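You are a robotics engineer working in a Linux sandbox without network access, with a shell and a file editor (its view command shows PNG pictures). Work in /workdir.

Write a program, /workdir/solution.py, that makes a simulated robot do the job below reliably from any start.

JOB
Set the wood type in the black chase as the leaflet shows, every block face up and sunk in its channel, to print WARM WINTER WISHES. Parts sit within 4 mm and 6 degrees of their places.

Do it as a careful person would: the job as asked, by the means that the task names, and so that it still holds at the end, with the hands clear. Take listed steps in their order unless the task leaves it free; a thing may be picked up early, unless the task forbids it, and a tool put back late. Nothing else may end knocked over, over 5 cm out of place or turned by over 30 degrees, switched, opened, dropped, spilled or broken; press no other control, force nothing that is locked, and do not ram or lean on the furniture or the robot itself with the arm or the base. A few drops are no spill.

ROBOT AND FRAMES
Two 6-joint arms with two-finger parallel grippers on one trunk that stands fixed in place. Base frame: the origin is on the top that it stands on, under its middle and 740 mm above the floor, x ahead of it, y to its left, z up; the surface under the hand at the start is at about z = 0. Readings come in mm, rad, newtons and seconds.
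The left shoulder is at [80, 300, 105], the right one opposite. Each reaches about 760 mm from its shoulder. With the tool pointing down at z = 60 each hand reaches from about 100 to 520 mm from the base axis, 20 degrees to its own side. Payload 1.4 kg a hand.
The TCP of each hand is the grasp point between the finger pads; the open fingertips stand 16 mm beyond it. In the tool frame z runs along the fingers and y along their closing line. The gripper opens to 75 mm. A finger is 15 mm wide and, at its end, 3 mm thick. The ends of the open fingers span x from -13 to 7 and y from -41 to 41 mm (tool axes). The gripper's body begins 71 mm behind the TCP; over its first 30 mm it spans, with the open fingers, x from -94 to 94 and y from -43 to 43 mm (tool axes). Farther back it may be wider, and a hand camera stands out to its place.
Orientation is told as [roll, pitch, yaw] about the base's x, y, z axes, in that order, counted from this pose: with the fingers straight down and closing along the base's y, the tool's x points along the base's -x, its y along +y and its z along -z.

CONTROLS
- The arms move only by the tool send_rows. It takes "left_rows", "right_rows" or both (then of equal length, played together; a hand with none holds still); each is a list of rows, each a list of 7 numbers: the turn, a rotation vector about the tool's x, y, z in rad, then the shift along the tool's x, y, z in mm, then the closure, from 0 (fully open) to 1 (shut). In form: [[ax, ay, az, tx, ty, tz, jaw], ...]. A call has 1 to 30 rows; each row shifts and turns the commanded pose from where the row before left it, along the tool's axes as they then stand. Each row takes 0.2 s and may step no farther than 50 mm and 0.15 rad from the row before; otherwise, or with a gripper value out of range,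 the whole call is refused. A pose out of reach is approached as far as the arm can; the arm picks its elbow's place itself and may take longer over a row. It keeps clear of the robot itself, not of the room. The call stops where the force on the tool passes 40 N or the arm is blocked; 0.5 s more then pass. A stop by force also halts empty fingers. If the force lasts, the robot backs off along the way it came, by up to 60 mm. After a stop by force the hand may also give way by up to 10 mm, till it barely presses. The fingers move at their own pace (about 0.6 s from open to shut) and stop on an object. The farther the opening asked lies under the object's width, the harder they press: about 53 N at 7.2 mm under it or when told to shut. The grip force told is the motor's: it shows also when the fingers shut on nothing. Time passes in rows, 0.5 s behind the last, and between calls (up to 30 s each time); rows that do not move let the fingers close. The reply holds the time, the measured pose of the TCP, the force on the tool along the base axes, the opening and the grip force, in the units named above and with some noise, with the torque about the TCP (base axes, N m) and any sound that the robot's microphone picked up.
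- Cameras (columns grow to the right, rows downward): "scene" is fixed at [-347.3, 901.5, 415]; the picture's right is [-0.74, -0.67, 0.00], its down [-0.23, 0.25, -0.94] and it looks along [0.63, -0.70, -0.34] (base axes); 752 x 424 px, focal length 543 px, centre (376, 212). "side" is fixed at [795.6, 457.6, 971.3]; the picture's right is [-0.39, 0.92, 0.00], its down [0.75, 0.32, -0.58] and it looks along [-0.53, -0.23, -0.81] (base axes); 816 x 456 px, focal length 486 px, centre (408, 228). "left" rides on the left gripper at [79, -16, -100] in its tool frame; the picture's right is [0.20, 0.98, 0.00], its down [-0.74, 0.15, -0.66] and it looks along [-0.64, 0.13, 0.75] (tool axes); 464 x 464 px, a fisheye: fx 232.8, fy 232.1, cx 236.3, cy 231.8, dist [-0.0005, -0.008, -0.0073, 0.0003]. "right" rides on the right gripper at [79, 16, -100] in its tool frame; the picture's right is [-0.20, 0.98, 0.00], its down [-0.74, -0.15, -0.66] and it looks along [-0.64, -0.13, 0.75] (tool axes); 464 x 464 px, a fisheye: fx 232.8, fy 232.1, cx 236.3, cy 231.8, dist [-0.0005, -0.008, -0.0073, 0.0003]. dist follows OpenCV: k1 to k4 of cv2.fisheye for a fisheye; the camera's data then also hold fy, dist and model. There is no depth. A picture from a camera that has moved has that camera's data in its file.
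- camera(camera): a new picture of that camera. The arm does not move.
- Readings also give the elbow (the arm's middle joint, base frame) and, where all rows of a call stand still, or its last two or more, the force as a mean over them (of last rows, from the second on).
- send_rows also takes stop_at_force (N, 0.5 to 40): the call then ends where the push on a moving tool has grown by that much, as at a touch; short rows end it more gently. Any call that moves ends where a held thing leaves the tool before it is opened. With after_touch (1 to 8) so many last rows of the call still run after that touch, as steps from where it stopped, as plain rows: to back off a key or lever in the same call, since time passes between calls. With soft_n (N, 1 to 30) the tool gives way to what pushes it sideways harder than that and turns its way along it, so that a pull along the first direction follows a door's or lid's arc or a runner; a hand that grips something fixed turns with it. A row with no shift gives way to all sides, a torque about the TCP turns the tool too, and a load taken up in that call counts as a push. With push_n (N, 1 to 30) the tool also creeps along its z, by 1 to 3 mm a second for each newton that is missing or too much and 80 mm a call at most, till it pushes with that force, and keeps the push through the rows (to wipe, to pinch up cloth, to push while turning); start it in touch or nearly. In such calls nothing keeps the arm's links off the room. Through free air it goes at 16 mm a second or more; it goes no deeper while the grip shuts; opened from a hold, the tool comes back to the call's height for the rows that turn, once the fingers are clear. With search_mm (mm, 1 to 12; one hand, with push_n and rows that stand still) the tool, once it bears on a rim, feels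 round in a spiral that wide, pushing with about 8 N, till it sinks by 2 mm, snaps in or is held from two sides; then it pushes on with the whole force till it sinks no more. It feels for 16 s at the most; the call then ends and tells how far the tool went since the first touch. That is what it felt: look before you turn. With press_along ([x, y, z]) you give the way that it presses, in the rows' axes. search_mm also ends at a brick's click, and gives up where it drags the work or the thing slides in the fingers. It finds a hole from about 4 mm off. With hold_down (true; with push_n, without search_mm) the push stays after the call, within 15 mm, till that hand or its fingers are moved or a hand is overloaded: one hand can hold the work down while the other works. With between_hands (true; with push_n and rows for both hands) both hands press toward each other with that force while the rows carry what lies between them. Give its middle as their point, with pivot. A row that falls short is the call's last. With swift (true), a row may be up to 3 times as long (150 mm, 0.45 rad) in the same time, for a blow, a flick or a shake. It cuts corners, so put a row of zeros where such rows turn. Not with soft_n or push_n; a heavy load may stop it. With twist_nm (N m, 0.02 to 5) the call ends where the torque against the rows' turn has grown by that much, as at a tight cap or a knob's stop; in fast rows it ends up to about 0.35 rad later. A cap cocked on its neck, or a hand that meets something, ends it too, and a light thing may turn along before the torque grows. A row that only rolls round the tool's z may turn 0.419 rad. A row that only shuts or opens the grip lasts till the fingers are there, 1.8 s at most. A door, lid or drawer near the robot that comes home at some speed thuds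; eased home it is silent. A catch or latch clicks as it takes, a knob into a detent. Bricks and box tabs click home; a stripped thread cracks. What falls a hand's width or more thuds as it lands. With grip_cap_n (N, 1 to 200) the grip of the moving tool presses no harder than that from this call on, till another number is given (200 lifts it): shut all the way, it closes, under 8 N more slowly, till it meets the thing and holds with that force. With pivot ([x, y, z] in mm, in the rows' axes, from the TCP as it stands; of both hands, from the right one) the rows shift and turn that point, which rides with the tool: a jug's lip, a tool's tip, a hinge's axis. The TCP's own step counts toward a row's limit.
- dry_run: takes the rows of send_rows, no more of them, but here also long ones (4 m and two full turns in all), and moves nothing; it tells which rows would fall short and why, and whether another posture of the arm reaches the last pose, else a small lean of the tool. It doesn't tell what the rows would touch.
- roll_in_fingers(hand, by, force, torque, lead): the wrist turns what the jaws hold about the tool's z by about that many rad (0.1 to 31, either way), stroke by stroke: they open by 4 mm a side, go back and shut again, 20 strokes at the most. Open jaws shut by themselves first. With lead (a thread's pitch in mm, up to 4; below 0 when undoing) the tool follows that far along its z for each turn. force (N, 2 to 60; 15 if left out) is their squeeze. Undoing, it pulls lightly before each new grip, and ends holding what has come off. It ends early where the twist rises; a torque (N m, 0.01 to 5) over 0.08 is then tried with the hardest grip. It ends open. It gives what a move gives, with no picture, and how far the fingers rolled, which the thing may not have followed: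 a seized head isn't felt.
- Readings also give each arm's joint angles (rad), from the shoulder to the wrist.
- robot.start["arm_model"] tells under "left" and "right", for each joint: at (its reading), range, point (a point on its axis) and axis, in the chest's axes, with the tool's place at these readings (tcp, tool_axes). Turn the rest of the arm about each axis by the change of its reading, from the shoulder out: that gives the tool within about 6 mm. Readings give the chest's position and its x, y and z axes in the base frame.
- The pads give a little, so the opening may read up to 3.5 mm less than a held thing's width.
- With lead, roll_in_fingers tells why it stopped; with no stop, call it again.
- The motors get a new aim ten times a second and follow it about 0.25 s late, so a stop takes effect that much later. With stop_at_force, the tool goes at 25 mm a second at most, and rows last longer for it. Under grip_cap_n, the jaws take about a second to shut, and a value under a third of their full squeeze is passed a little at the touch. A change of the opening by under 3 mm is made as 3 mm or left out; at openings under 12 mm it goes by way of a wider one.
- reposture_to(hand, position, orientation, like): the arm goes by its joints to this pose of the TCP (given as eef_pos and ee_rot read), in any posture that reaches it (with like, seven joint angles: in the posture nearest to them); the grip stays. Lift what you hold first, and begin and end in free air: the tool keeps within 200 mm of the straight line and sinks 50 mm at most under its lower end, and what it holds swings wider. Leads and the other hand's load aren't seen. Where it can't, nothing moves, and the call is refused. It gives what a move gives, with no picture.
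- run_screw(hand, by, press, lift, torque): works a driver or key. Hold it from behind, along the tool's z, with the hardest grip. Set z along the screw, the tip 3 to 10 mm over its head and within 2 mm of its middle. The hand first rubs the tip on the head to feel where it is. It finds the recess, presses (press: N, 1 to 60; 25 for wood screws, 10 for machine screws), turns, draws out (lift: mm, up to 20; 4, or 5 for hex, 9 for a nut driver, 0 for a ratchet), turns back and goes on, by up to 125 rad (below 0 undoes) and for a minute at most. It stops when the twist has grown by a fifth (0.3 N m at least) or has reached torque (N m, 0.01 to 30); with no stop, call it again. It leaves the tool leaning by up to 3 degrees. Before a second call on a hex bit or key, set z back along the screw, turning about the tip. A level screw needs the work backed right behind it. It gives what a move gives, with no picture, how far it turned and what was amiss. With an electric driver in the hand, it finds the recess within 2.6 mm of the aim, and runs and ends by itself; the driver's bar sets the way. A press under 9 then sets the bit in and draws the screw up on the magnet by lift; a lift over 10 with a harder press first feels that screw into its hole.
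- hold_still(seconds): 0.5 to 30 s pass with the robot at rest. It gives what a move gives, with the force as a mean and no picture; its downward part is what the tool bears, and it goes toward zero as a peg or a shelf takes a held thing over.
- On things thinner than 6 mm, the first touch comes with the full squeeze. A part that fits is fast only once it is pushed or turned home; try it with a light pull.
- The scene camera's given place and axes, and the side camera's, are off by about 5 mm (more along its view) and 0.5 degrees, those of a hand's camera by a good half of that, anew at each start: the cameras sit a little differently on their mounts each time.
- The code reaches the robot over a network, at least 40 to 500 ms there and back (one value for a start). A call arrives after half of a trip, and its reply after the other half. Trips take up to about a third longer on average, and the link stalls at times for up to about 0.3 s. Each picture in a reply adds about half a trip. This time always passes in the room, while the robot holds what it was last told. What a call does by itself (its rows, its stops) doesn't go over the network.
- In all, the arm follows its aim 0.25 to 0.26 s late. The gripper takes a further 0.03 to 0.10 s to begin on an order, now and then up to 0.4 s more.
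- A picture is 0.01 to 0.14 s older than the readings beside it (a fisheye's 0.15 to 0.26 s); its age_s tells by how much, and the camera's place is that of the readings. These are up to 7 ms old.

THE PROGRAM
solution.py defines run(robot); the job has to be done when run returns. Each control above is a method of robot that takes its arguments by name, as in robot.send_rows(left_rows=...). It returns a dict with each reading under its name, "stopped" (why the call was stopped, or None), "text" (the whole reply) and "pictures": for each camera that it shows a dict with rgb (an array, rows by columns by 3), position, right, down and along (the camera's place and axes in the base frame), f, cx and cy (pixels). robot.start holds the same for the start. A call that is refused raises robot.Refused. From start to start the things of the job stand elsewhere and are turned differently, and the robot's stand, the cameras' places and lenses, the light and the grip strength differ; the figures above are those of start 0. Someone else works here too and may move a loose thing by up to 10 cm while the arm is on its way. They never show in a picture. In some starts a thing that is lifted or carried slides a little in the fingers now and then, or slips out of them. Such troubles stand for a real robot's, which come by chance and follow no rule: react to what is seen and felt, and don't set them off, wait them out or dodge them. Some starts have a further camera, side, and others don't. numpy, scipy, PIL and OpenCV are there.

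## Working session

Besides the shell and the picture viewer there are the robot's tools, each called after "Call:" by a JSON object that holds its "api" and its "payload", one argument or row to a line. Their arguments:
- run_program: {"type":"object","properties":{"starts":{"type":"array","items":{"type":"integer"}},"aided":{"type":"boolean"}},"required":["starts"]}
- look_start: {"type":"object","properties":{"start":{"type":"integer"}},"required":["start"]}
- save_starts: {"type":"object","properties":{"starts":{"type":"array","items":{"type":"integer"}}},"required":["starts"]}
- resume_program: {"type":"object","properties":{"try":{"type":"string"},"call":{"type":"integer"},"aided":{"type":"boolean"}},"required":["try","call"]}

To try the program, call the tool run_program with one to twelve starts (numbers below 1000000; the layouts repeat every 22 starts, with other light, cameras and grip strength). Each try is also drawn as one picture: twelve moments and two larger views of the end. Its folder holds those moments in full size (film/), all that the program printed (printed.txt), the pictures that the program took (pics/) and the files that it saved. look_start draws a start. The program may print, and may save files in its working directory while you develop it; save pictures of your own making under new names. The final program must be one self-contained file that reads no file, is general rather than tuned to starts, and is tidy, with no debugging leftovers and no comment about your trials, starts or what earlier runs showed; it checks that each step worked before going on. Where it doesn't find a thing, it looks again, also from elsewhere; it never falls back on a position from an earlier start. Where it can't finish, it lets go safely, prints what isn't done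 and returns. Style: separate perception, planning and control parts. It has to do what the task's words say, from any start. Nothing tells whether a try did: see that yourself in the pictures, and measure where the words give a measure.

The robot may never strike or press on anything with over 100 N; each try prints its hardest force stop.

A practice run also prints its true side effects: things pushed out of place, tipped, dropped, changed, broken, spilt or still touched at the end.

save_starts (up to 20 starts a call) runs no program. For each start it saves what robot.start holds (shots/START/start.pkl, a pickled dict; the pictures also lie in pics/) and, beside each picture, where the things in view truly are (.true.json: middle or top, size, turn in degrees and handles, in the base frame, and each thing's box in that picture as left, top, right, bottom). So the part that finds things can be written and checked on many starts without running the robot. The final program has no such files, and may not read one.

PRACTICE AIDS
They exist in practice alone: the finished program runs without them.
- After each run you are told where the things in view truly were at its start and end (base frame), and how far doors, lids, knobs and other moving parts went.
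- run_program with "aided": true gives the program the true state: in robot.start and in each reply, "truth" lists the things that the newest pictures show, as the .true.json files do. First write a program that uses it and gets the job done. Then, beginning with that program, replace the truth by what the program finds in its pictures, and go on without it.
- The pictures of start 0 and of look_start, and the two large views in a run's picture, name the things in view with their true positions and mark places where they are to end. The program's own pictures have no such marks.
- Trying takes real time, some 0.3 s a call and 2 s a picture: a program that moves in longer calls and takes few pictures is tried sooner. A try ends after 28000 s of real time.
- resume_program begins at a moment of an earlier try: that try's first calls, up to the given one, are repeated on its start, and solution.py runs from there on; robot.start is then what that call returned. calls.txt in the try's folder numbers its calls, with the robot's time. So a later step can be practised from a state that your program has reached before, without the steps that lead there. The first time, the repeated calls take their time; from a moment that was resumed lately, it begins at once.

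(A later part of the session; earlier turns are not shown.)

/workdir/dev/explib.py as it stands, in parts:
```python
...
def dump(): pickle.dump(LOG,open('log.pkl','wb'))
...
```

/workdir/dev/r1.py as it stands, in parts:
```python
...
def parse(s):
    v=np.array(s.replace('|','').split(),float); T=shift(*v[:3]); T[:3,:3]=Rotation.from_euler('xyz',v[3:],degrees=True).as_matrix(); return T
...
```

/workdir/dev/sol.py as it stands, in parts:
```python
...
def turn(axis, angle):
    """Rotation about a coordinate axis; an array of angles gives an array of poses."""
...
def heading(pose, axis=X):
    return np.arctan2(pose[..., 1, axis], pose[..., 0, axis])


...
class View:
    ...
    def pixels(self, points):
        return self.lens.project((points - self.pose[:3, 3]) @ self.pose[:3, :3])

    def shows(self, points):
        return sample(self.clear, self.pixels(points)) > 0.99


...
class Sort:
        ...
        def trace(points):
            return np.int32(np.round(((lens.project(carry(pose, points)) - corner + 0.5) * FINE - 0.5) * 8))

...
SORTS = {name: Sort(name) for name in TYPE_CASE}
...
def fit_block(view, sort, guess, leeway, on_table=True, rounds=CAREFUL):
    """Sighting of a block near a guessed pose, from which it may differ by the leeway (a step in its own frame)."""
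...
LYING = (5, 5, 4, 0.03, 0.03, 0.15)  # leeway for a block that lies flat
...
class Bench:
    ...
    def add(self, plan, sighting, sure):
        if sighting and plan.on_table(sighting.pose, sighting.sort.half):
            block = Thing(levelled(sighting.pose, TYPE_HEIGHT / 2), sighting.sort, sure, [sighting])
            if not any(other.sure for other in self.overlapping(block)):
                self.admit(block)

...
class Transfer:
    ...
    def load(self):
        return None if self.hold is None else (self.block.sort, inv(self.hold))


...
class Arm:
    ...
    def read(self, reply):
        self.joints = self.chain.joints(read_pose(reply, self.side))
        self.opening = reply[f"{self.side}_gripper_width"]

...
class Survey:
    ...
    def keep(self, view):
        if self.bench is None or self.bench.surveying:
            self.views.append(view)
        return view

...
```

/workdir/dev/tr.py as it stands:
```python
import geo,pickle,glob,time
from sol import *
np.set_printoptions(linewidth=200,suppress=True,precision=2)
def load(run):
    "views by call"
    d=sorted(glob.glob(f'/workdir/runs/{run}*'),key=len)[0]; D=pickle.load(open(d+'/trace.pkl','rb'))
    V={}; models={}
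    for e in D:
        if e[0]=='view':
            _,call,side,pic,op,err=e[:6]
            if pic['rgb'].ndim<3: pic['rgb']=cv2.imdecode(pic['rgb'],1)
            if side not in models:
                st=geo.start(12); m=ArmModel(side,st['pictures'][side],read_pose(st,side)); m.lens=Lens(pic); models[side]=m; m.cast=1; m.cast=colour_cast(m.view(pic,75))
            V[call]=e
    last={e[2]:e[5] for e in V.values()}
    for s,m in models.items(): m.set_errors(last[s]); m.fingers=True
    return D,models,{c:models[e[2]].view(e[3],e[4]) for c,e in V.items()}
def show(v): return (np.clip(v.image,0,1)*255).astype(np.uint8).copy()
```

```bash
cd /workdir/dev; cat > y9.py <<'EOF'
import r1,tr,glob,re,os,sol
from sol import *
A={'N':[],'S':[]}
for d in sorted(glob.glob('/workdir/runs/03[45]_*')):
    run=os.path.basename(d); L=open(d+'/log.txt').read()
    D,M,V=tr.load(run); row=[]
    for m in re.finditer(r'block ([NS]) True \((.*?)\)',L):
        pose=r1.parse(m[2]); s=SORTS[m[1]]; out=[]
        for c,v in V.items():
            if norm(v.pose[:3,3]-pose[:3,3])<260 and v.shows(pose[None,:3,3])[0] and norm((v.pose-pose)[:2,3])<v.pose[2,3]:
                f=fit_block(v,s,pose,LYING,True,(1.5,.7,0))
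                if not f or f.misfit>.15 or f.share<.9: continue
                g=fit_block(v,s,f.pose@turn(Z,np.pi),LYING,True,(.7,0,0))
                if g: out.append(np.log(g.misfit/f.misfit))
        if out: A[m[1]].append(np.array(out)); row.append(f"{m[1]}: n={len(out)} med {np.median(out):+.2f} min {min(out):+.2f}")
    print(run[4:],' | '.join(row),flush=True)
for k,v in A.items():
    a=np.concatenate([x*np.sign(np.median(x)) for x in v]); print(k,len(a),np.percentile(a,(0,2,5,10,25,50,75)).round(2))
EOF
time python3 y9.py; grep -h "PLAN [NS] of" ../runs/03[45]_*/log.txt | awk '{print $4}' | sort | uniq -c
```

```text
start88 S: n=5 med +0.05 min +0.01 | S: n=4 med +0.02 min -0.16 | N: n=2 med +0.28 min +0.25
start89 S: n=3 med +0.01 min +0.01 | S: n=12 med +0.02 min -0.10 | N: n=3 med +0.43 min +0.11
start90 S: n=7 med +0.09 min -0.05 | S: n=3 med +0.05 min -0.05 | N: n=5 med +0.36 min +0.09
start91 N: n=2 med -0.04 min -0.29 | S: n=3 med +0.05 min +0.03 | S: n=6 med +0.10 min -0.03
start92 N: n=6 med +0.29 min +0.15 | S: n=3 med -0.05 min -0.06 | S: n=1 med -0.40 min -0.40
start93 S: n=5 med +0.04 min -0.06 | S: n=2 med -0.20 min -0.27 | N: n=4 med +0.31 min +0.19
start94 N: n=4 med +0.45 min +0.35 | S: n=2 med -0.07 min -0.19 | S: n=4 med -0.05 min -0.33
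start95 S: n=6 med +0.07 min -0.01 | S: n=1 med +0.03 min +0.03
start100 S: n=4 med -0.02 min -0.34 | N: n=4 med +0.31 min +0.19 | S: n=1 med -0.22 min -0.22
start101 N: n=1 med +0.28 min +0.28 | S: n=3 med +0.18 min +0.07 | S: n=3 med +0.08 min +0.06
start102 N: n=5 med +0.30 min -0.08 | S: n=2 med +0.05 min -0.03 | S: n=2 med -0.27 min -0.46
start110 S: n=6 med +0.02 min -0.12 | S: n=5 med -0.15 min -0.39 | N: n=2 med +0.28 min +0.17
start96 S: n=21 med +0.08 min -0.20 | S: n=2 med -0.01 min -0.05 | N: n=3 med +0.20 min -0.19
start97 S: n=7 med -0.15 min -0.21 | S: n=8 med +0.04 min -0.04 | N: n=3 med +0.35 min +0.24
start98 S: n=4 med +0.17 min +0.01 | S: n=3 med +0.16 min +0.01 | N: n=1 med +0.36 min +0.36
start99 S: n=4 med -0.15 min -0.29 | S: n=1 med -0.02 min -0.02
N 45 [-0.21 -0.19 -0.05  0.12  0.21  0.3   0.4 ]
S 143 [-0.2  -0.15 -0.11 -0.05  0.01  0.08  0.14]
     22 N
     50 S
real	0m21.757s
user	0m20.998s
sys	0m0.936s
```

```bash
cd /workdir; grep -l -i "letter s\|letter h" shots/*/pics/*.true.json start0/pics/*.json 2>/dev/null | head; ls shots | tr '\n' ' '; head -c 900 shots/0/pics/000_left.true.json; echo; cd dev; python3 - <<'EOF'
import pickle,glob,collections
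C=collections.Counter()
for d in sorted(glob.glob('/workdir/runs/035_*'))[:3]:
    for e in pickle.load(open(d+'/trace.pkl','rb')):
        if e[0]=='view' and e[6]:
            for t in e[6]: C[t.get('name')]+=1
print(C)
EOF
ls ../view | head -80 | tr '\n' ' '
```

```text
shots/5/pics/000_left.true.json
shots/5/pics/000_right.true.json
shots/5/pics/000_scene.true.json
shots/5/pics/000_side.true.json
0 1 10 11 12 13 14 15 16 17 18 19 2 3 4 5 6 7 8 9 {"time_s": 0.0, "things": [{"name": "diamond border block", "centre": [473.0, 450.0, 12.0], "size": [190.0, 17.0, 23.0], "yaw": 95.0, "tilt": 0, "foot_top_z": [0.0, 23.0], "box": [270, 232, 403, 264]}, {"name": "diamond border block", "centre": [554.0, -57.0, 12.0], "size": [190.0, 17.0, 23.0], "yaw": -165.0, "tilt": 0, "foot_top_z": [0.0, 23.0], "box": [-19, 178, 19, 262]}, {"name": "star block", "centre": [79.0, 70.0, 12.0], "size": [22.0, 34.0, 23.0], "yaw": 171.0, "tilt": 0, "foot_top_z": [0.0, 23.0]}, {"name": "letter w block", "centre": [216.0, -87.0, 12.0], "size": [44.0, 34.0, 23.0], "yaw": 107.0, "tilt": 0, "foot_top_z": [0.0, 23.0]}, {"name": "letter a block", "centre": [159.0, -198.0, 12.0], "size": [30.0, 34.0, 23.0], "yaw": 152.0, "tilt": 0, "foot_top_z": [0.0, 23.0]}, {"name": "letter r block", "centre": [353.0, 381.0, 12.0], "size": [29.0, 34.0, 23.0], "yaw": -140.0, "tilt
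Counter({'letter w block': 1026, 'star block': 684, 'letter r block': 684, 'letter i block': 684, 'diamond border block': 682, 'letter a block': 342, 'letter m block': 342, 'letter n block': 342, 'letter t block': 342, 'letter e block': 342, 'letter s block': 2})
a.png b.png leaf0.png scenes0.png scenes12.png scenes18.png scenes6.png sides0.png sides12.png sides18.png sides6.png tops.png 
```

```bash
cd /workdir; python3 - <<'EOF'
import json,glob,pickle
for f in sorted(glob.glob('shots/5/pics/*.true.json')):
    t=json.load(open(f))['things']; print(f,len(t),[(x['name'],x['centre'],x['yaw'],x.get('box')) for x in t if x['name'] in('letter s block','letter h block')])
print(list(json.load(open(f)).keys()), [x['name'][:8] for x in t])
for d in sorted(glob.glob('/workdir/runs/03[45]_*')):
    for e in pickle.load(open(d+'/trace.pkl','rb')):
        if e[0]=='view' and e[6]:
            s=[(x['name'][7],x['centre'],x['yaw']) for x in e[6] if x['name'] in('letter s block','letter h block')]
            if s: print(d[-12:],e[1],len(e[6]),s)
EOF
```

```text
shots/5/pics/000_left.true.json 16 [('letter s block', [292.0, 288.0, 12.0], 0.0, [228, 25, 281, 61])]
shots/5/pics/000_right.true.json 16 [('letter s block', [292.0, 288.0, 12.0], 0.0, None)]
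shots/5/pics/000_scene.true.json 16 [('letter s block', [292.0, 288.0, 12.0], 0.0, [270, 209, 289, 227])]
shots/5/pics/000_side.true.json 16 [('letter s block', [292.0, 288.0, 12.0], 0.0, [342, 201, 355, 213])]
['time_s', 'things'] ['diamond ', 'diamond ', 'letter w', 'letter a', 'letter r', 'letter m', 'star blo', 'letter w', 'letter i', 'letter n', 'letter t', 'letter e', 'letter r', 'letter w', 'letter i', 'letter s']
035_start102 55 16 [('s', [376.0, 633.0, 12.0], -107.0)]
035_start102 58 16 [('s', [376.0, 633.0, 12.0], -107.0)]
```

View /workdir/view/leaf0.png

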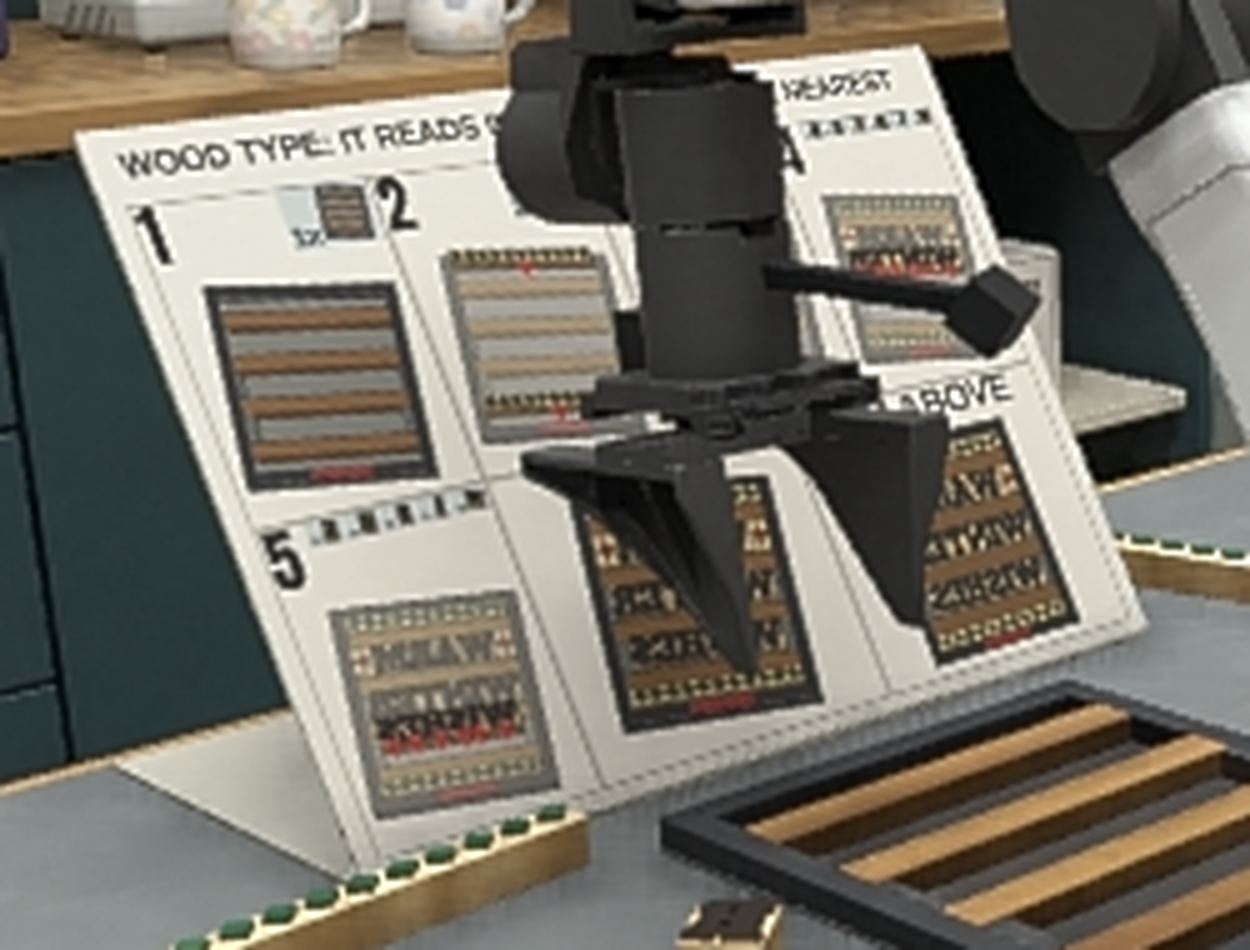

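```bash
cd /workdir/dev; cat > z1.py <<'EOF'
import pickle,glob,collections,json
T=collections.defaultdict(set)
for d in sorted(glob.glob('/workdir/runs/0*_start*')):
    try: D=pickle.load(open(d+'/trace.pkl','rb'))
    except Exception: continue
    n=int(d.split('start')[1].split('_')[0])%22
    for e in D:
        if isinstance(e,tuple) and e[0]=='view' and len(e)>6 and e[6]:
            for x in e[6]:
                if x['name'] in('letter s block','letter h block'): T[n].add((x['name'][7],*x['centre'],x['yaw']))
pickle.dump(dict(T),open('sh_truth.pkl','wb'))
for n in sorted(T): print(n,sorted(T[n])[:8])
EOF
time python3 z1.py
```

```text
14 [('s', 376.0, 633.0, 12.0, -107.0)]
real	0m1.305s
user	0m0.600s
sys	0m0.716s
```

```bash
cd /workdir/dev; cat > z2.py <<'EOF'
import r1,tr,glob,re,os,sol,pickle
from sol import *
K={5:((292,288),0),14:((376,633),-107)}; S=SORTS['S']; keep=[]
for d in sorted(glob.glob('/workdir/runs/0[23]*_start*')):
    n=int(d.split('start')[1].split('_')[0])%22
    if n not in K or not os.path.exists(d+'/trace.pkl'): continue
    run=os.path.basename(d); L=open(d+'/log.txt').read()
    ps=[r1.parse(m) for m in re.findall(r'block S True \((.*?)\)',L)]
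    ps=[p for p in ps if norm(p[:2,3]-K[n][0])<45]
    if not ps: continue
    pose=ps[0]
    if np.cos(heading(pose)-np.radians(K[n][1]))<0: pose=pose@turn(Z,np.pi)
    try: D,M,V=tr.load(run)
    except Exception: continue
    out=[]
    for c,v in V.items():
        if norm(v.pose[:3,3]-pose[:3,3])<260 and v.shows(pose[None,:3,3])[0] and norm((v.pose-pose)[:2,3])<v.pose[2,3]:
            f=fit_block(v,S,pose,LYING,True)
            if not f or f.misfit>.15 or f.share<.9: continue
            g=fit_block(v,S,f.pose@turn(Z,np.pi),LYING,True,(.7,0,0))
            if g: out.append(f"{np.log(g.misfit/f.misfit):+.2f}({norm(f.relative[:3,3]):.0f})"); keep.append((v,f.relative))
    print(run,n,*out,flush=True)
pickle.dump(keep,open('s_views.pkl','wb'))
EOF
time python3 z2.py; sed -n 100,196p ../src/d_fit.py
```

```text
034_start93 5 -0.19(173) -0.23(198) -0.05(153) -0.10(149) -0.07(163)
035_start102 14 -0.18(195) -0.13(165)
                cv2.fillPoly(parts, [trace(outline)], part, shift=3)
        if eye[Z] > self.half[Z]:
            ends = [(trace(outline - (0, 0, RELIEF)), trace(outline)) for outline in self.glyph]
            for level in (0, 0.25, 0.5, 0.75, 1):
                layer = [np.int32(low + (high - low) * level) for low, high in ends]
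                cv2.fillPoly(parts, layer, FACE if level == 1 else WALL, shift=3)
        cover = [cv2.resize(cv2.compare(parts, part, cv2.CMP_EQ), tuple(size), interpolation=cv2.INTER_AREA)
                 for part in range(len(self.colours))]
        return np.dstack(cover) / np.float32(255)


SORTS = {name: Sort(name) for name in TYPE_CASE}


@dataclass
class Sighting:
    """A thing's pose in the frame of a camera."""
    view: View
    relative: np.ndarray
    covariance: np.ndarray  # of a step in the thing's frame
    misfit: float
    sort: Sort = None
    share: float = 1.0  # how much of the thing the picture shows

    @property
    def pose(self):
        return self.view.pose @ self.relative


def compare_block(view, sort, relative, softening, on_table):
    """The block as drawn, in the colours and shade that fit best, and its difference from the picture.

    Off the table only its top is drawn, among whatever colours the picture shows round that.
    """
    outline = view.lens.project(carry(relative, np.vstack([face[2] for face in sort.faces])))
    margin = 4 + 2 * softening if on_table else 7 + 3 * softening
    corner = np.clip(outline.min(0) - margin, 0, view.lens.size).astype(int)
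    size = np.clip(outline.max(0) + margin + 1, 0, view.lens.size).astype(int) - corner
    if size.min() < 8:
        return None
    window = np.s_[corner[1]:corner[1] + size[1], corner[0]:corner[0] + size[0]]
    cover = blur(sort.draw(view.lens, relative, corner, size), np.hypot(SOFTNESS, softening))
    image, clear = blur(view.image[window], softening), blur(view.clear[window], softening) > 0.9
    wanted, ground = cover[..., BACKDROP] < 0.98, 0
    if not on_table:
        around = cover[..., :SHOULDER].sum(-1, keepdims=True)
        outside = np.float32(around > 0.97) * clear[..., None]
        near = blur(outside, 1 + softening)
        ground = around * blur(image * outside, 1 + softening) / (near[..., None] + 1e-6)
        wanted, clear = around[..., 0] < 0.9, clear & ((around[..., 0] < 0.03) | (near > 0.005))
        cover[..., :SHOULDER] = 0
    used, image = wanted & clear, image - ground
    if used.sum() < 60:
        return None
    weight, shade = np.float32(used), np.ones(used.shape + (1,), np.float32)
    reach = max(SHADOW_WIDTH[on_table] * view.lens.focal[0] / norm(relative[:3, 3]), 4 * softening)
    for _ in range(2):
        basis = (cover * shade)[used]
        weighted = basis.T * weight[used]
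        colours = np.linalg.solve(weighted @ basis + 2 * np.eye(len(sort.colours)),
                                  weighted @ image[used] + 2 * sort.colours)
        flat = cover @ np.float32(colours)
        shade = ((blur(weight * (flat * image).sum(-1), reach) + 1e-3)
                 / (blur(weight * (flat * flat).sum(-1), reach) + 1e-3))[..., None]
        contrast = norm(colours[SHOULDER]) * 0.7
        difference = (flat * shade - image) / contrast
        weight = np.float32(used / (1 + (difference ** 2).sum(-1) / 0.15 ** 2))
    oddness = norm(chroma(colours) - chroma(sort.colours), axis=1)[[SHOULDER, FACE]].max()
    dullness = max(0.0, 0.7 * ink_contrast(sort.colours) - ink_contrast(colours))
    misfit = np.sqrt((difference[used] ** 2).sum(-1).mean()) + dullness + max(0.0, oddness - 0.12)
    misfit += 0 if sort.is_border else 0.1 * greenness(colours[FACE])
    drawn = (flat * shade + ground) / contrast
    return drawn, difference, weight, view.lens.rays[window], misfit, used.sum() / wanted.sum()


def ink_contrast(colours):
    return norm(colours[SHOULDER] - colours[FACE]) / norm(colours[SHOULDER])


def chroma(colours):
    return colours / np.maximum(colours.sum(-1, keepdims=True), 1e-3)


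def colour_cast(view):
    """A camera's tint, from the commonest colour below it, which is the table's grey."""
    colours = chroma(blur(view.image, 2)[(view.clear > 0.5) & (view.lens.rays @ view.pose[2, :3] < -0.6)])
    commonest = np.median(colours, 0)
    for reach in (0.03, 0.02, 0.01, 0.01):
        commonest = np.average(colours, 0, np.exp(-norm((colours - commonest) / reach, axis=1) ** 2) + 1e-9)
    return commonest / chroma(np.array(TABLE_GREY))


def greenness(colours):
    """1 for the diamonds' green, 0 for wood, ink and table."""
    return np.clip((chroma(colours) @ (-1, 1, 0) - 0.03) / 0.045, 0, 1)


real	0m3.832s
user	0m3.311s
sys	0m0.725s
```

```bash
cd /workdir/dev; cat > z3.py <<'EOF'
# crops of all good views of S, N, H on the table, grouped by block
import r1,tr,glob,re,os,sol,pickle,copy
from sol import *
K={5:((292,288),0),14:((376,633),-107)}; G=[]
def crop(v,pose):
    c=np.clip(v.pixels(pose[:3,3]).astype(int)-60,0,464-120); w=np.s_[c[1]:c[1]+120,c[0]:c[0]+120]
    l=copy.copy(v.lens); l.centre=l.centre-c; l.size=np.array([120,120]); l.rays=np.float32(l.rays[w])
    return replace(v,lens=l,image=v.image[w].copy(),clear=v.clear[w].copy())
for d in sorted(glob.glob('/workdir/runs/0[23]*_start*')):
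    n=int(d.split('start')[1].split('_')[0])%22
    if not os.path.exists(d+'/trace.pkl'): continue
    run=os.path.basename(d); L=open(d+'/log.txt').read()
    bl=re.findall(r'block ([SNH]) True \((.*?)\)',L)
    if not bl: continue
    try: D,M,V=tr.load(run)
    except Exception: continue
    for k,p in bl:
        pose=r1.parse(p); known=False
        if k=='S' and n in K and norm(pose[:2,3]-K[n][0])<45:
            known=True
            if np.cos(heading(pose)-np.radians(K[n][1]))<0: pose=pose@turn(Z,np.pi)
        if k=='N':
            t=[x for e in V and D if e[0]=='view' and len(e)>6 and e[6] for x in e[6] if x['name']=='letter n block'][:1]
            if t and norm(pose[:2,3]-t[0]['centre'][:2])<45:
                known=True
                if np.cos(heading(pose)-np.radians(t[0]['yaw']))<0: pose=pose@turn(Z,np.pi)
        vs=[]
        for c,v in V.items():
            if norm(v.pose[:3,3]-pose[:3,3])<230 and v.shows(pose[None,:3,3])[0] and norm((v.pose-pose)[:2,3])<v.pose[2,3]:
                f=fit_block(v,SORTS[k],pose,LYING,True)
                if f and f.misfit<.15 and f.share>.9 and norm((f.pose-pose)[:2,3])<12: vs.append((crop(v,f.pose),f.relative))
        if vs: G.append(dict(run=run,layout=n,name=k,at=pose[:2,3],yaw=heading(pose),known=known,views=vs[:8]))
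pickle.dump(G,open('crops.pkl','wb'))
for k in 'SNH': print(k,sum(g['name']==k for g in G),sum(len(g['views']) for g in G if g['name']==k),sum(g['known'] for g in G if g['name']==k))
EOF
time python3 z3.py; ls -la crops.pkl
```

```text
S 68 264 2
N 31 100 31
H 38 133 0
-rw-r--r-- 1 agent agent 200746624 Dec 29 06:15 crops.pkl
real	1m20.231s
user	1m17.443s
sys	0m2.802s
```

```bash
cd /workdir; ls src dev | head -120; wc -l src/*.py
```

```text
dev:
a1.py
a2.py
a3.py
a4.py
a5.py
a6.py
b1.py
b2.py
b3.py
b4.py
b5.py
b6.py
blockfit.py
build.py
chase_xy.pkl
chasefit.py
crops.pkl
drops.py
dry_sets.pkl
e.py
ed.py
ev.sh
explib.py
f1.py
f2.py
finger.pkl
g1.py
g2.py
g3.py
geo.py
glyph0.pkl
glyphs0.py
h1.py
h2.py
h3.py
h4.py
h5.py
h6.py
h7.py
hunt0.py
hunt1.py
hunt2.py
hunt3.py
i1.py
ins.py
j1.py
k1.py
k2.py
k3.py
kin.py
last_solution.py
lay.py
layouts.pkl
lg.sh
lq.sh
m1.py
moves.pkl
n1.py
n2.py
n3.py
n4.py
o1.txt
o2.txt
obs12.pkl
obs12b.pkl
p1.py
p2.py
plot.py
q1.py
q2.py
q3.py
q4.py
q5.py
r1.py
r2.py
r3.py
r4.py
r5.py
r6.py
s1.py
s2.py
s3.py
s4.py
s5.py
s6.py
s7.py
s8.py
s9.py
s_views.pkl
sh_truth.pkl
sol.py
t1.py
t2.py
t3.py
t4.py
t5.py
t6.py
t7.py
t8.py
t9.py
tr.py
trace.py
u1.py
u2.py
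u3.py
u4.py
v1.py
v2.py
v3.py
v4.py
v5.py
v6.py
v7.py
v8.py
v9.py
w1.py
w2.py
w3.py
w4.py
    20 src/a_head.py
    23 src/b_facts.py
    36 src/b_glyphs.py
    33 src/b_glyphs_tail.py
   152 src/c_geometry.py
   226 src/d_fit.py
   114 src/e_edges.py
   111 src/f_calib.py
   259 src/g_search.py
   176 src/g_stray.py
   290 src/h_bench.py
   484 src/i_plan.py
   191 src/j_control.py
   531 src/k_job.py
  2646 total
```

```bash
cd /workdir; cat src/b_glyphs_tail.py 2>/dev/null; cut -c1-400 src/b_glyphs.py; cat src/b_facts.py; cat dev/build.py
```

```text
EITHER_WAY_UP = "=*I"
NEARLY_EITHER_WAY_UP = "HNS"

# A leaflet's frame: origin in the middle of its foot, facing -x.
LEAFLET_HALF_WIDTH, LEAFLET_LENGTH, LEAFLET_LEAN, LEAFLET_FOOTING = 210.0, 305.0, 0.51, 190.0

# The bench in the chase's frame: the stretch that belongs to this job, and what stands at the next workplace.
WORKPLACE = ((-345.0, 345.0), (-570.0, 520.0))
NEXT_LEAFLET = (52.0, 698.0)
NEXT_THINGS = (((110, 275), (458, 570), 32), ((120, 265), (472, 556), 115), ((90, 220), (620, 830), 50))  # x, y, height

# The robot's trunk in the base frame: the feet of the mast and of the arms as boxes, the posts on them as balls.
FEET = (((-41, 41), (-41, 41), (0, 50)), ((26, 94), (199, 401), (0, 61)), ((26, 94), (-401, -199), (0, 61)))
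POSTS = [(-0.18 * z, 0, z, 28) for z in range(40, 400, 25)] + [(60, y, z, 48) for y in (300, -300) for z in (50, 81, 105)]

OTHER = {"left": "right", "right": "left"}

# The hand, in the tool's frame. A finger's points: x, distance out from its pad, z.
FINGER_BACK = ((8.0, 1.9, 12), (7.9, 4.9, -4), (8.1, 6.6, -14), (8.1, 19.1, -44))
FINGER_HEEL = ((-6.45, -0.7, 9), (-14.7, -0.7, 0), (-41.6, 1.1, -30))
FINGER_REST = ((7.5, 0, 16), (7.5, 1.5, 16), (-1, 0, 16), (-1, 1.5, 16), (8, 0, -20), (8, 25, -54), (8, 25, -66),
               (8, 0, -66), (-70, 1, -62), (-70, 25, -62))
FULL_OPENING = 75.0
PINCH = np.array([1.0, 0.0, 11.0])  # the middle of the pads' hold on a block

# Balls that fill the left arm, as x, y, z, radius: upper arm, forearm, wrist (each in its joint's frame), hand, finger.
LINK_BALLS = {1: [(0, 0, z, 42) for z in (0, 53, 106, 159, 212, 264)],
              2: [(-60, 0, z, 42) for z in (40, 90, 140, 190)] + [(-60, 0, 245, 47)],
              4: [(0, 0, -35, 38), (0, 0, 0, 36), (0, 0, 40, 36), (-52, 0, 0, 38), (-80, 0, 0, 40)]}
HAND_BALLS = ([(x, y, -82, 21) for x in (-76, -44, -12) for y in (-27, 0, 27)]
              + [(87, -17, -109, 22), (52, -10, -118, 16), (15, -4, -127, 18)])
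FINGER_BALLS = [(3, 0, 11, 5), (-2, 1, -6, 10), (-4, 5, -27, 13), (-24, 2, -26, 10), (-4, 12, -52, 17), (-32, 8, -50, 16),
                (-58, 5, -55, 13), (-82, 3, -59, 11)]
# The type as seen from above: width, ink, and the outlines of the face as x, y, x, y, ...
TYPE_CASE = {
    "=": (190, GREEN, [np.add(((-7.20, 0), (0, 6.40), (7.20, 0), (0, -6.40)), (17.00 * k, 0)) for k in range(-5, 6)]),
    "*": (22, RED, [(0, 15.4, 2.6, 3.5, 10, 0, 2.6, -3.5, 0, -15.4, -2.6, -3.5, -10, 0, -2.6, 3.5)]),
    "A": (30, BLACK, [(-6.3, 15.5, 6.3, 15.5, 12.4, -9.5, 13.9, -9.5, 13.9, -15.5, 1.4, -15.5, 1.4, -9.5, 3.4, -9.5,
          2.8, -6, -2.2, -6, -2.6, -9.5, -0.6, -9.5, -0.6, -15.5, -13.9, -15.5, -13.9, -9.5, -12.6, -9.5), (0.5, 7,
          2.1, -1.5, -1.2, -1.5)]),
    "E": (26, BLACK, [(-12.2, 15.5, 12.2, 15.5, 12.2, 9.5, 10.2, 9.5, 10.2, -9.5, 12.2, -9.5, 12.2, -15.5, -12.2,
          -15.5, -12.2, -2.6, -4.4, -2.6, -4, -8.5, 0.2, -8.5, 0.2, -2.4, -3, -2, -3, 2.8, 0.2, 3.2, 0.2, 8.5, -4,
          8.5, -4.4, 3.6, -12.2, 3.6)]),
    "H": (31, BLACK, [(2.5, 2.7, 2.5, 9.5, 0.7, 9.5, 0.7, 15.5, 14.6, 15.5, 14.6, 9.5, 12.6, 9.5, 12.6, -9.5, 14.6,
          -9.5, 14.6, -15.5, 0.7, -15.5, 0.7, -9.5, 2.5, -9.5, 2.5, -3.2, -2.5, -3.2, -2.5, -9.5, -0.7, -9.5, -0.7,
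          -15.5, -14.6, -15.5, -14.6, -9.5, -12.6, -9.5, -12.6, 9.5, -14.6, 9.5, -14.6, 15.5, -0.7, 15.5, -0.7, 9.5,
          -2.5, 9.5, -2.5, 2.7)]),
    "I": (16, BLACK, [(7.1, 15.5, 7.1, 9.5, 5.2, 9.5, 5.2, -9.5, 7.1, -9.5, 7.1, -15.5, -7.1, -15.5, -7.1, -9.5, -5.2,
          -9.5, -5.2, 9.5, -7.1, 9.5, -7.1, 15.5)]),
    "M": (41, BLACK, [(-19.8, 15.5, -4.6, 15.5, -0.3, 4.5, 3.8, 15.5, 19.8, 15.5, 19.8, 9.5, 18, 9.5, 18, -9.5, 19.8,
          -9.5, 19.8, -15.5, 8.2, -15.5, 8.2, -9.5, 9.8, -9.5, 9.5, 4, 3.2, -15.5, -1.7, -15.5, -7.8, 4, -8, -9.5,
          -6.4, -9.5, -6.4, -15.5, -19.8, -15.5, -19.8, -9.5, -18, -9.5, -18, 9.5, -19.8, 9.5)]),
    "N": (34, BLACK, [(-16.2, 15.5, -4.6, 15.5, -4.6, 9.5, -6.2, 9.5, -6.2, 0.5, 3.4, 15.5, 16.2, 15.5, 16.2, 9.5,
          14.3, 9.5, 14.3, -9.5, 16.2, -9.5, 16.2, -15.5, 4.6, -15.5, 4.6, -9.5, 6.2, -9.5, 6.2, 1.5, -4.4, -15.5,
          -14.4, -15.5, -14.4, 9.5, -16.2, 9.5)]),
    "R": (29, BLACK, [(13.8, 15.5, 13.8, 9.5, 12, 9.5, 12, -9.5, 13.8, -9.5, 13.8, -15.5, -0.2, -15.5, -0.2, -9.5,
          1.6, -9.5, 1.6, -3, -0.8, -3, -2, -4.8, -2, -15.5, -13.8, -15.5, -13.8, -9.5, -12, -9.5, -11.3, -3.5, -8.8,
          -1, -11.2, 2, -12, 6, -11.4, 10, -9.4, 13.2, -6, 15, -3, 15.5), (1.6, 8.6, 1.6, 2.6, -1, 2.8, -2, 4.5, -2,
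          7, -1, 8.4)]),
    "S": (25, BLACK, [(-10.5, 13.5, -5.4, 15.1, 1, 15.5, 6.2, 14.4, 9.3, 12.3, 11.5, 8, 11.6, 3.3, 10, 0.4, 8, -1.6,
          0.6, -5.6, -0.4, -7, 1.6, -7.5, 3.3, -5.6, 9.9, -6.1, 9.9, -13.1, 4.4, -15.1, -1, -15.4, -6.7, -14.1, -10.2,
          -10.6, -11.1, -6.6, -11, -3.4, -10, -0.5, -7.4, 2.2, -0.6, 5.8, 0.3, 7.4, -1.4, 7.9, -3.3, 5.7, -10.5,
          6.4)]),
    "T": (29, BLACK, [(13.5, 15.5, 13.5, 5.8, 7.4, 5.8, 7.1, 9, 5.1, 9, 5.1, -9.5, 7.3, -9.5, 7.3, -15.5, -7.3, -15.5,
          -7.3, -9.5, -5.1, -9.5, -5.1, 9, -7.1, 9, -7.4, 5.8, -13.5, 5.8, -13.5, 15.5)]),
    "W": (44, BLACK, [(5, 15.5, 8, -1, 9.6, 9.5, 8.6, 9.5, 8.6, 15.5, 21.3, 15.5, 21.3, 9.5, 19.6, 9.5, 14.1, -15.5,
          3.7, -15.5, 0, 1.5, -3.7, -15.5, -14.1, -15.5, -19.6, 9.5, -21.3, 9.5, -21.3, 15.5, -8.6, 15.5, -8.6, 9.5,
          -9.6, 9.5, -8, -1, -5, 15.5)]),
}
# ======================================================================================
# The job's facts
# ======================================================================================

TYPE_HEIGHT, RELIEF = 23.0, 2.5  # of a block, and of the face that stands on its body
LINE_DEPTH, BORDER_DEPTH, CHANNEL_PLAY = 34.0, 17.0, 1.5
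DIAMOND_PITCH = 17.0

# The chase's frame: origin in the middle of its top, the red mark toward -x.
CHASE_TOP, CHANNEL_DEPTH = 15.7, 12.0
CHASE_OUTSIDE, CHASE_INSIDE = (126.75, 111.6), (111.75, 96.6)  # half sizes
RAILS = ((17.75, 37.75), (73.25, 93.25))  # x from and to, on either side of the middle
RED_MARK = (-124.4, -114.0, 35.5)  # x from and to, half its length

# The leaflet's steps. Each fills channels: x, half length, and the type from -y to +y, so that it reads in mirror.
STEPS = (((102.5, 96.6, "="), (-102.5, 96.6, "=")),
         ((55.5, 96.6, "*WARM*"),),
         ((0.0, 91.1, "WINTER"),),
         ((-55.5, 84.8, "WISHES"),))

TABLE_GREY, SHADED_WOOD, PALE_WOOD = (0.455, 0.465, 0.46), (0.36, 0.28, 0.17), (0.86, 0.77, 0.62)
BLACK, RED, GREEN = (0.29, 0.27, 0.26), (0.7, 0.3, 0.3), (0.28, 0.45, 0.33)

import glob,sys
txt=''.join(open(f).read() for f in sorted(glob.glob('/workdir/src/*.py')))
open('/workdir/dev/sol.py','w').write(txt)
if 'trace' in sys.argv: open('/workdir/solution.py','w').write(txt+open('/workdir/dev/trace.py').read()+''.join(open(a).read() for a in sys.argv[2:]))
if 'final' in sys.argv: open('/workdir/solution.py','w').write(txt)
```

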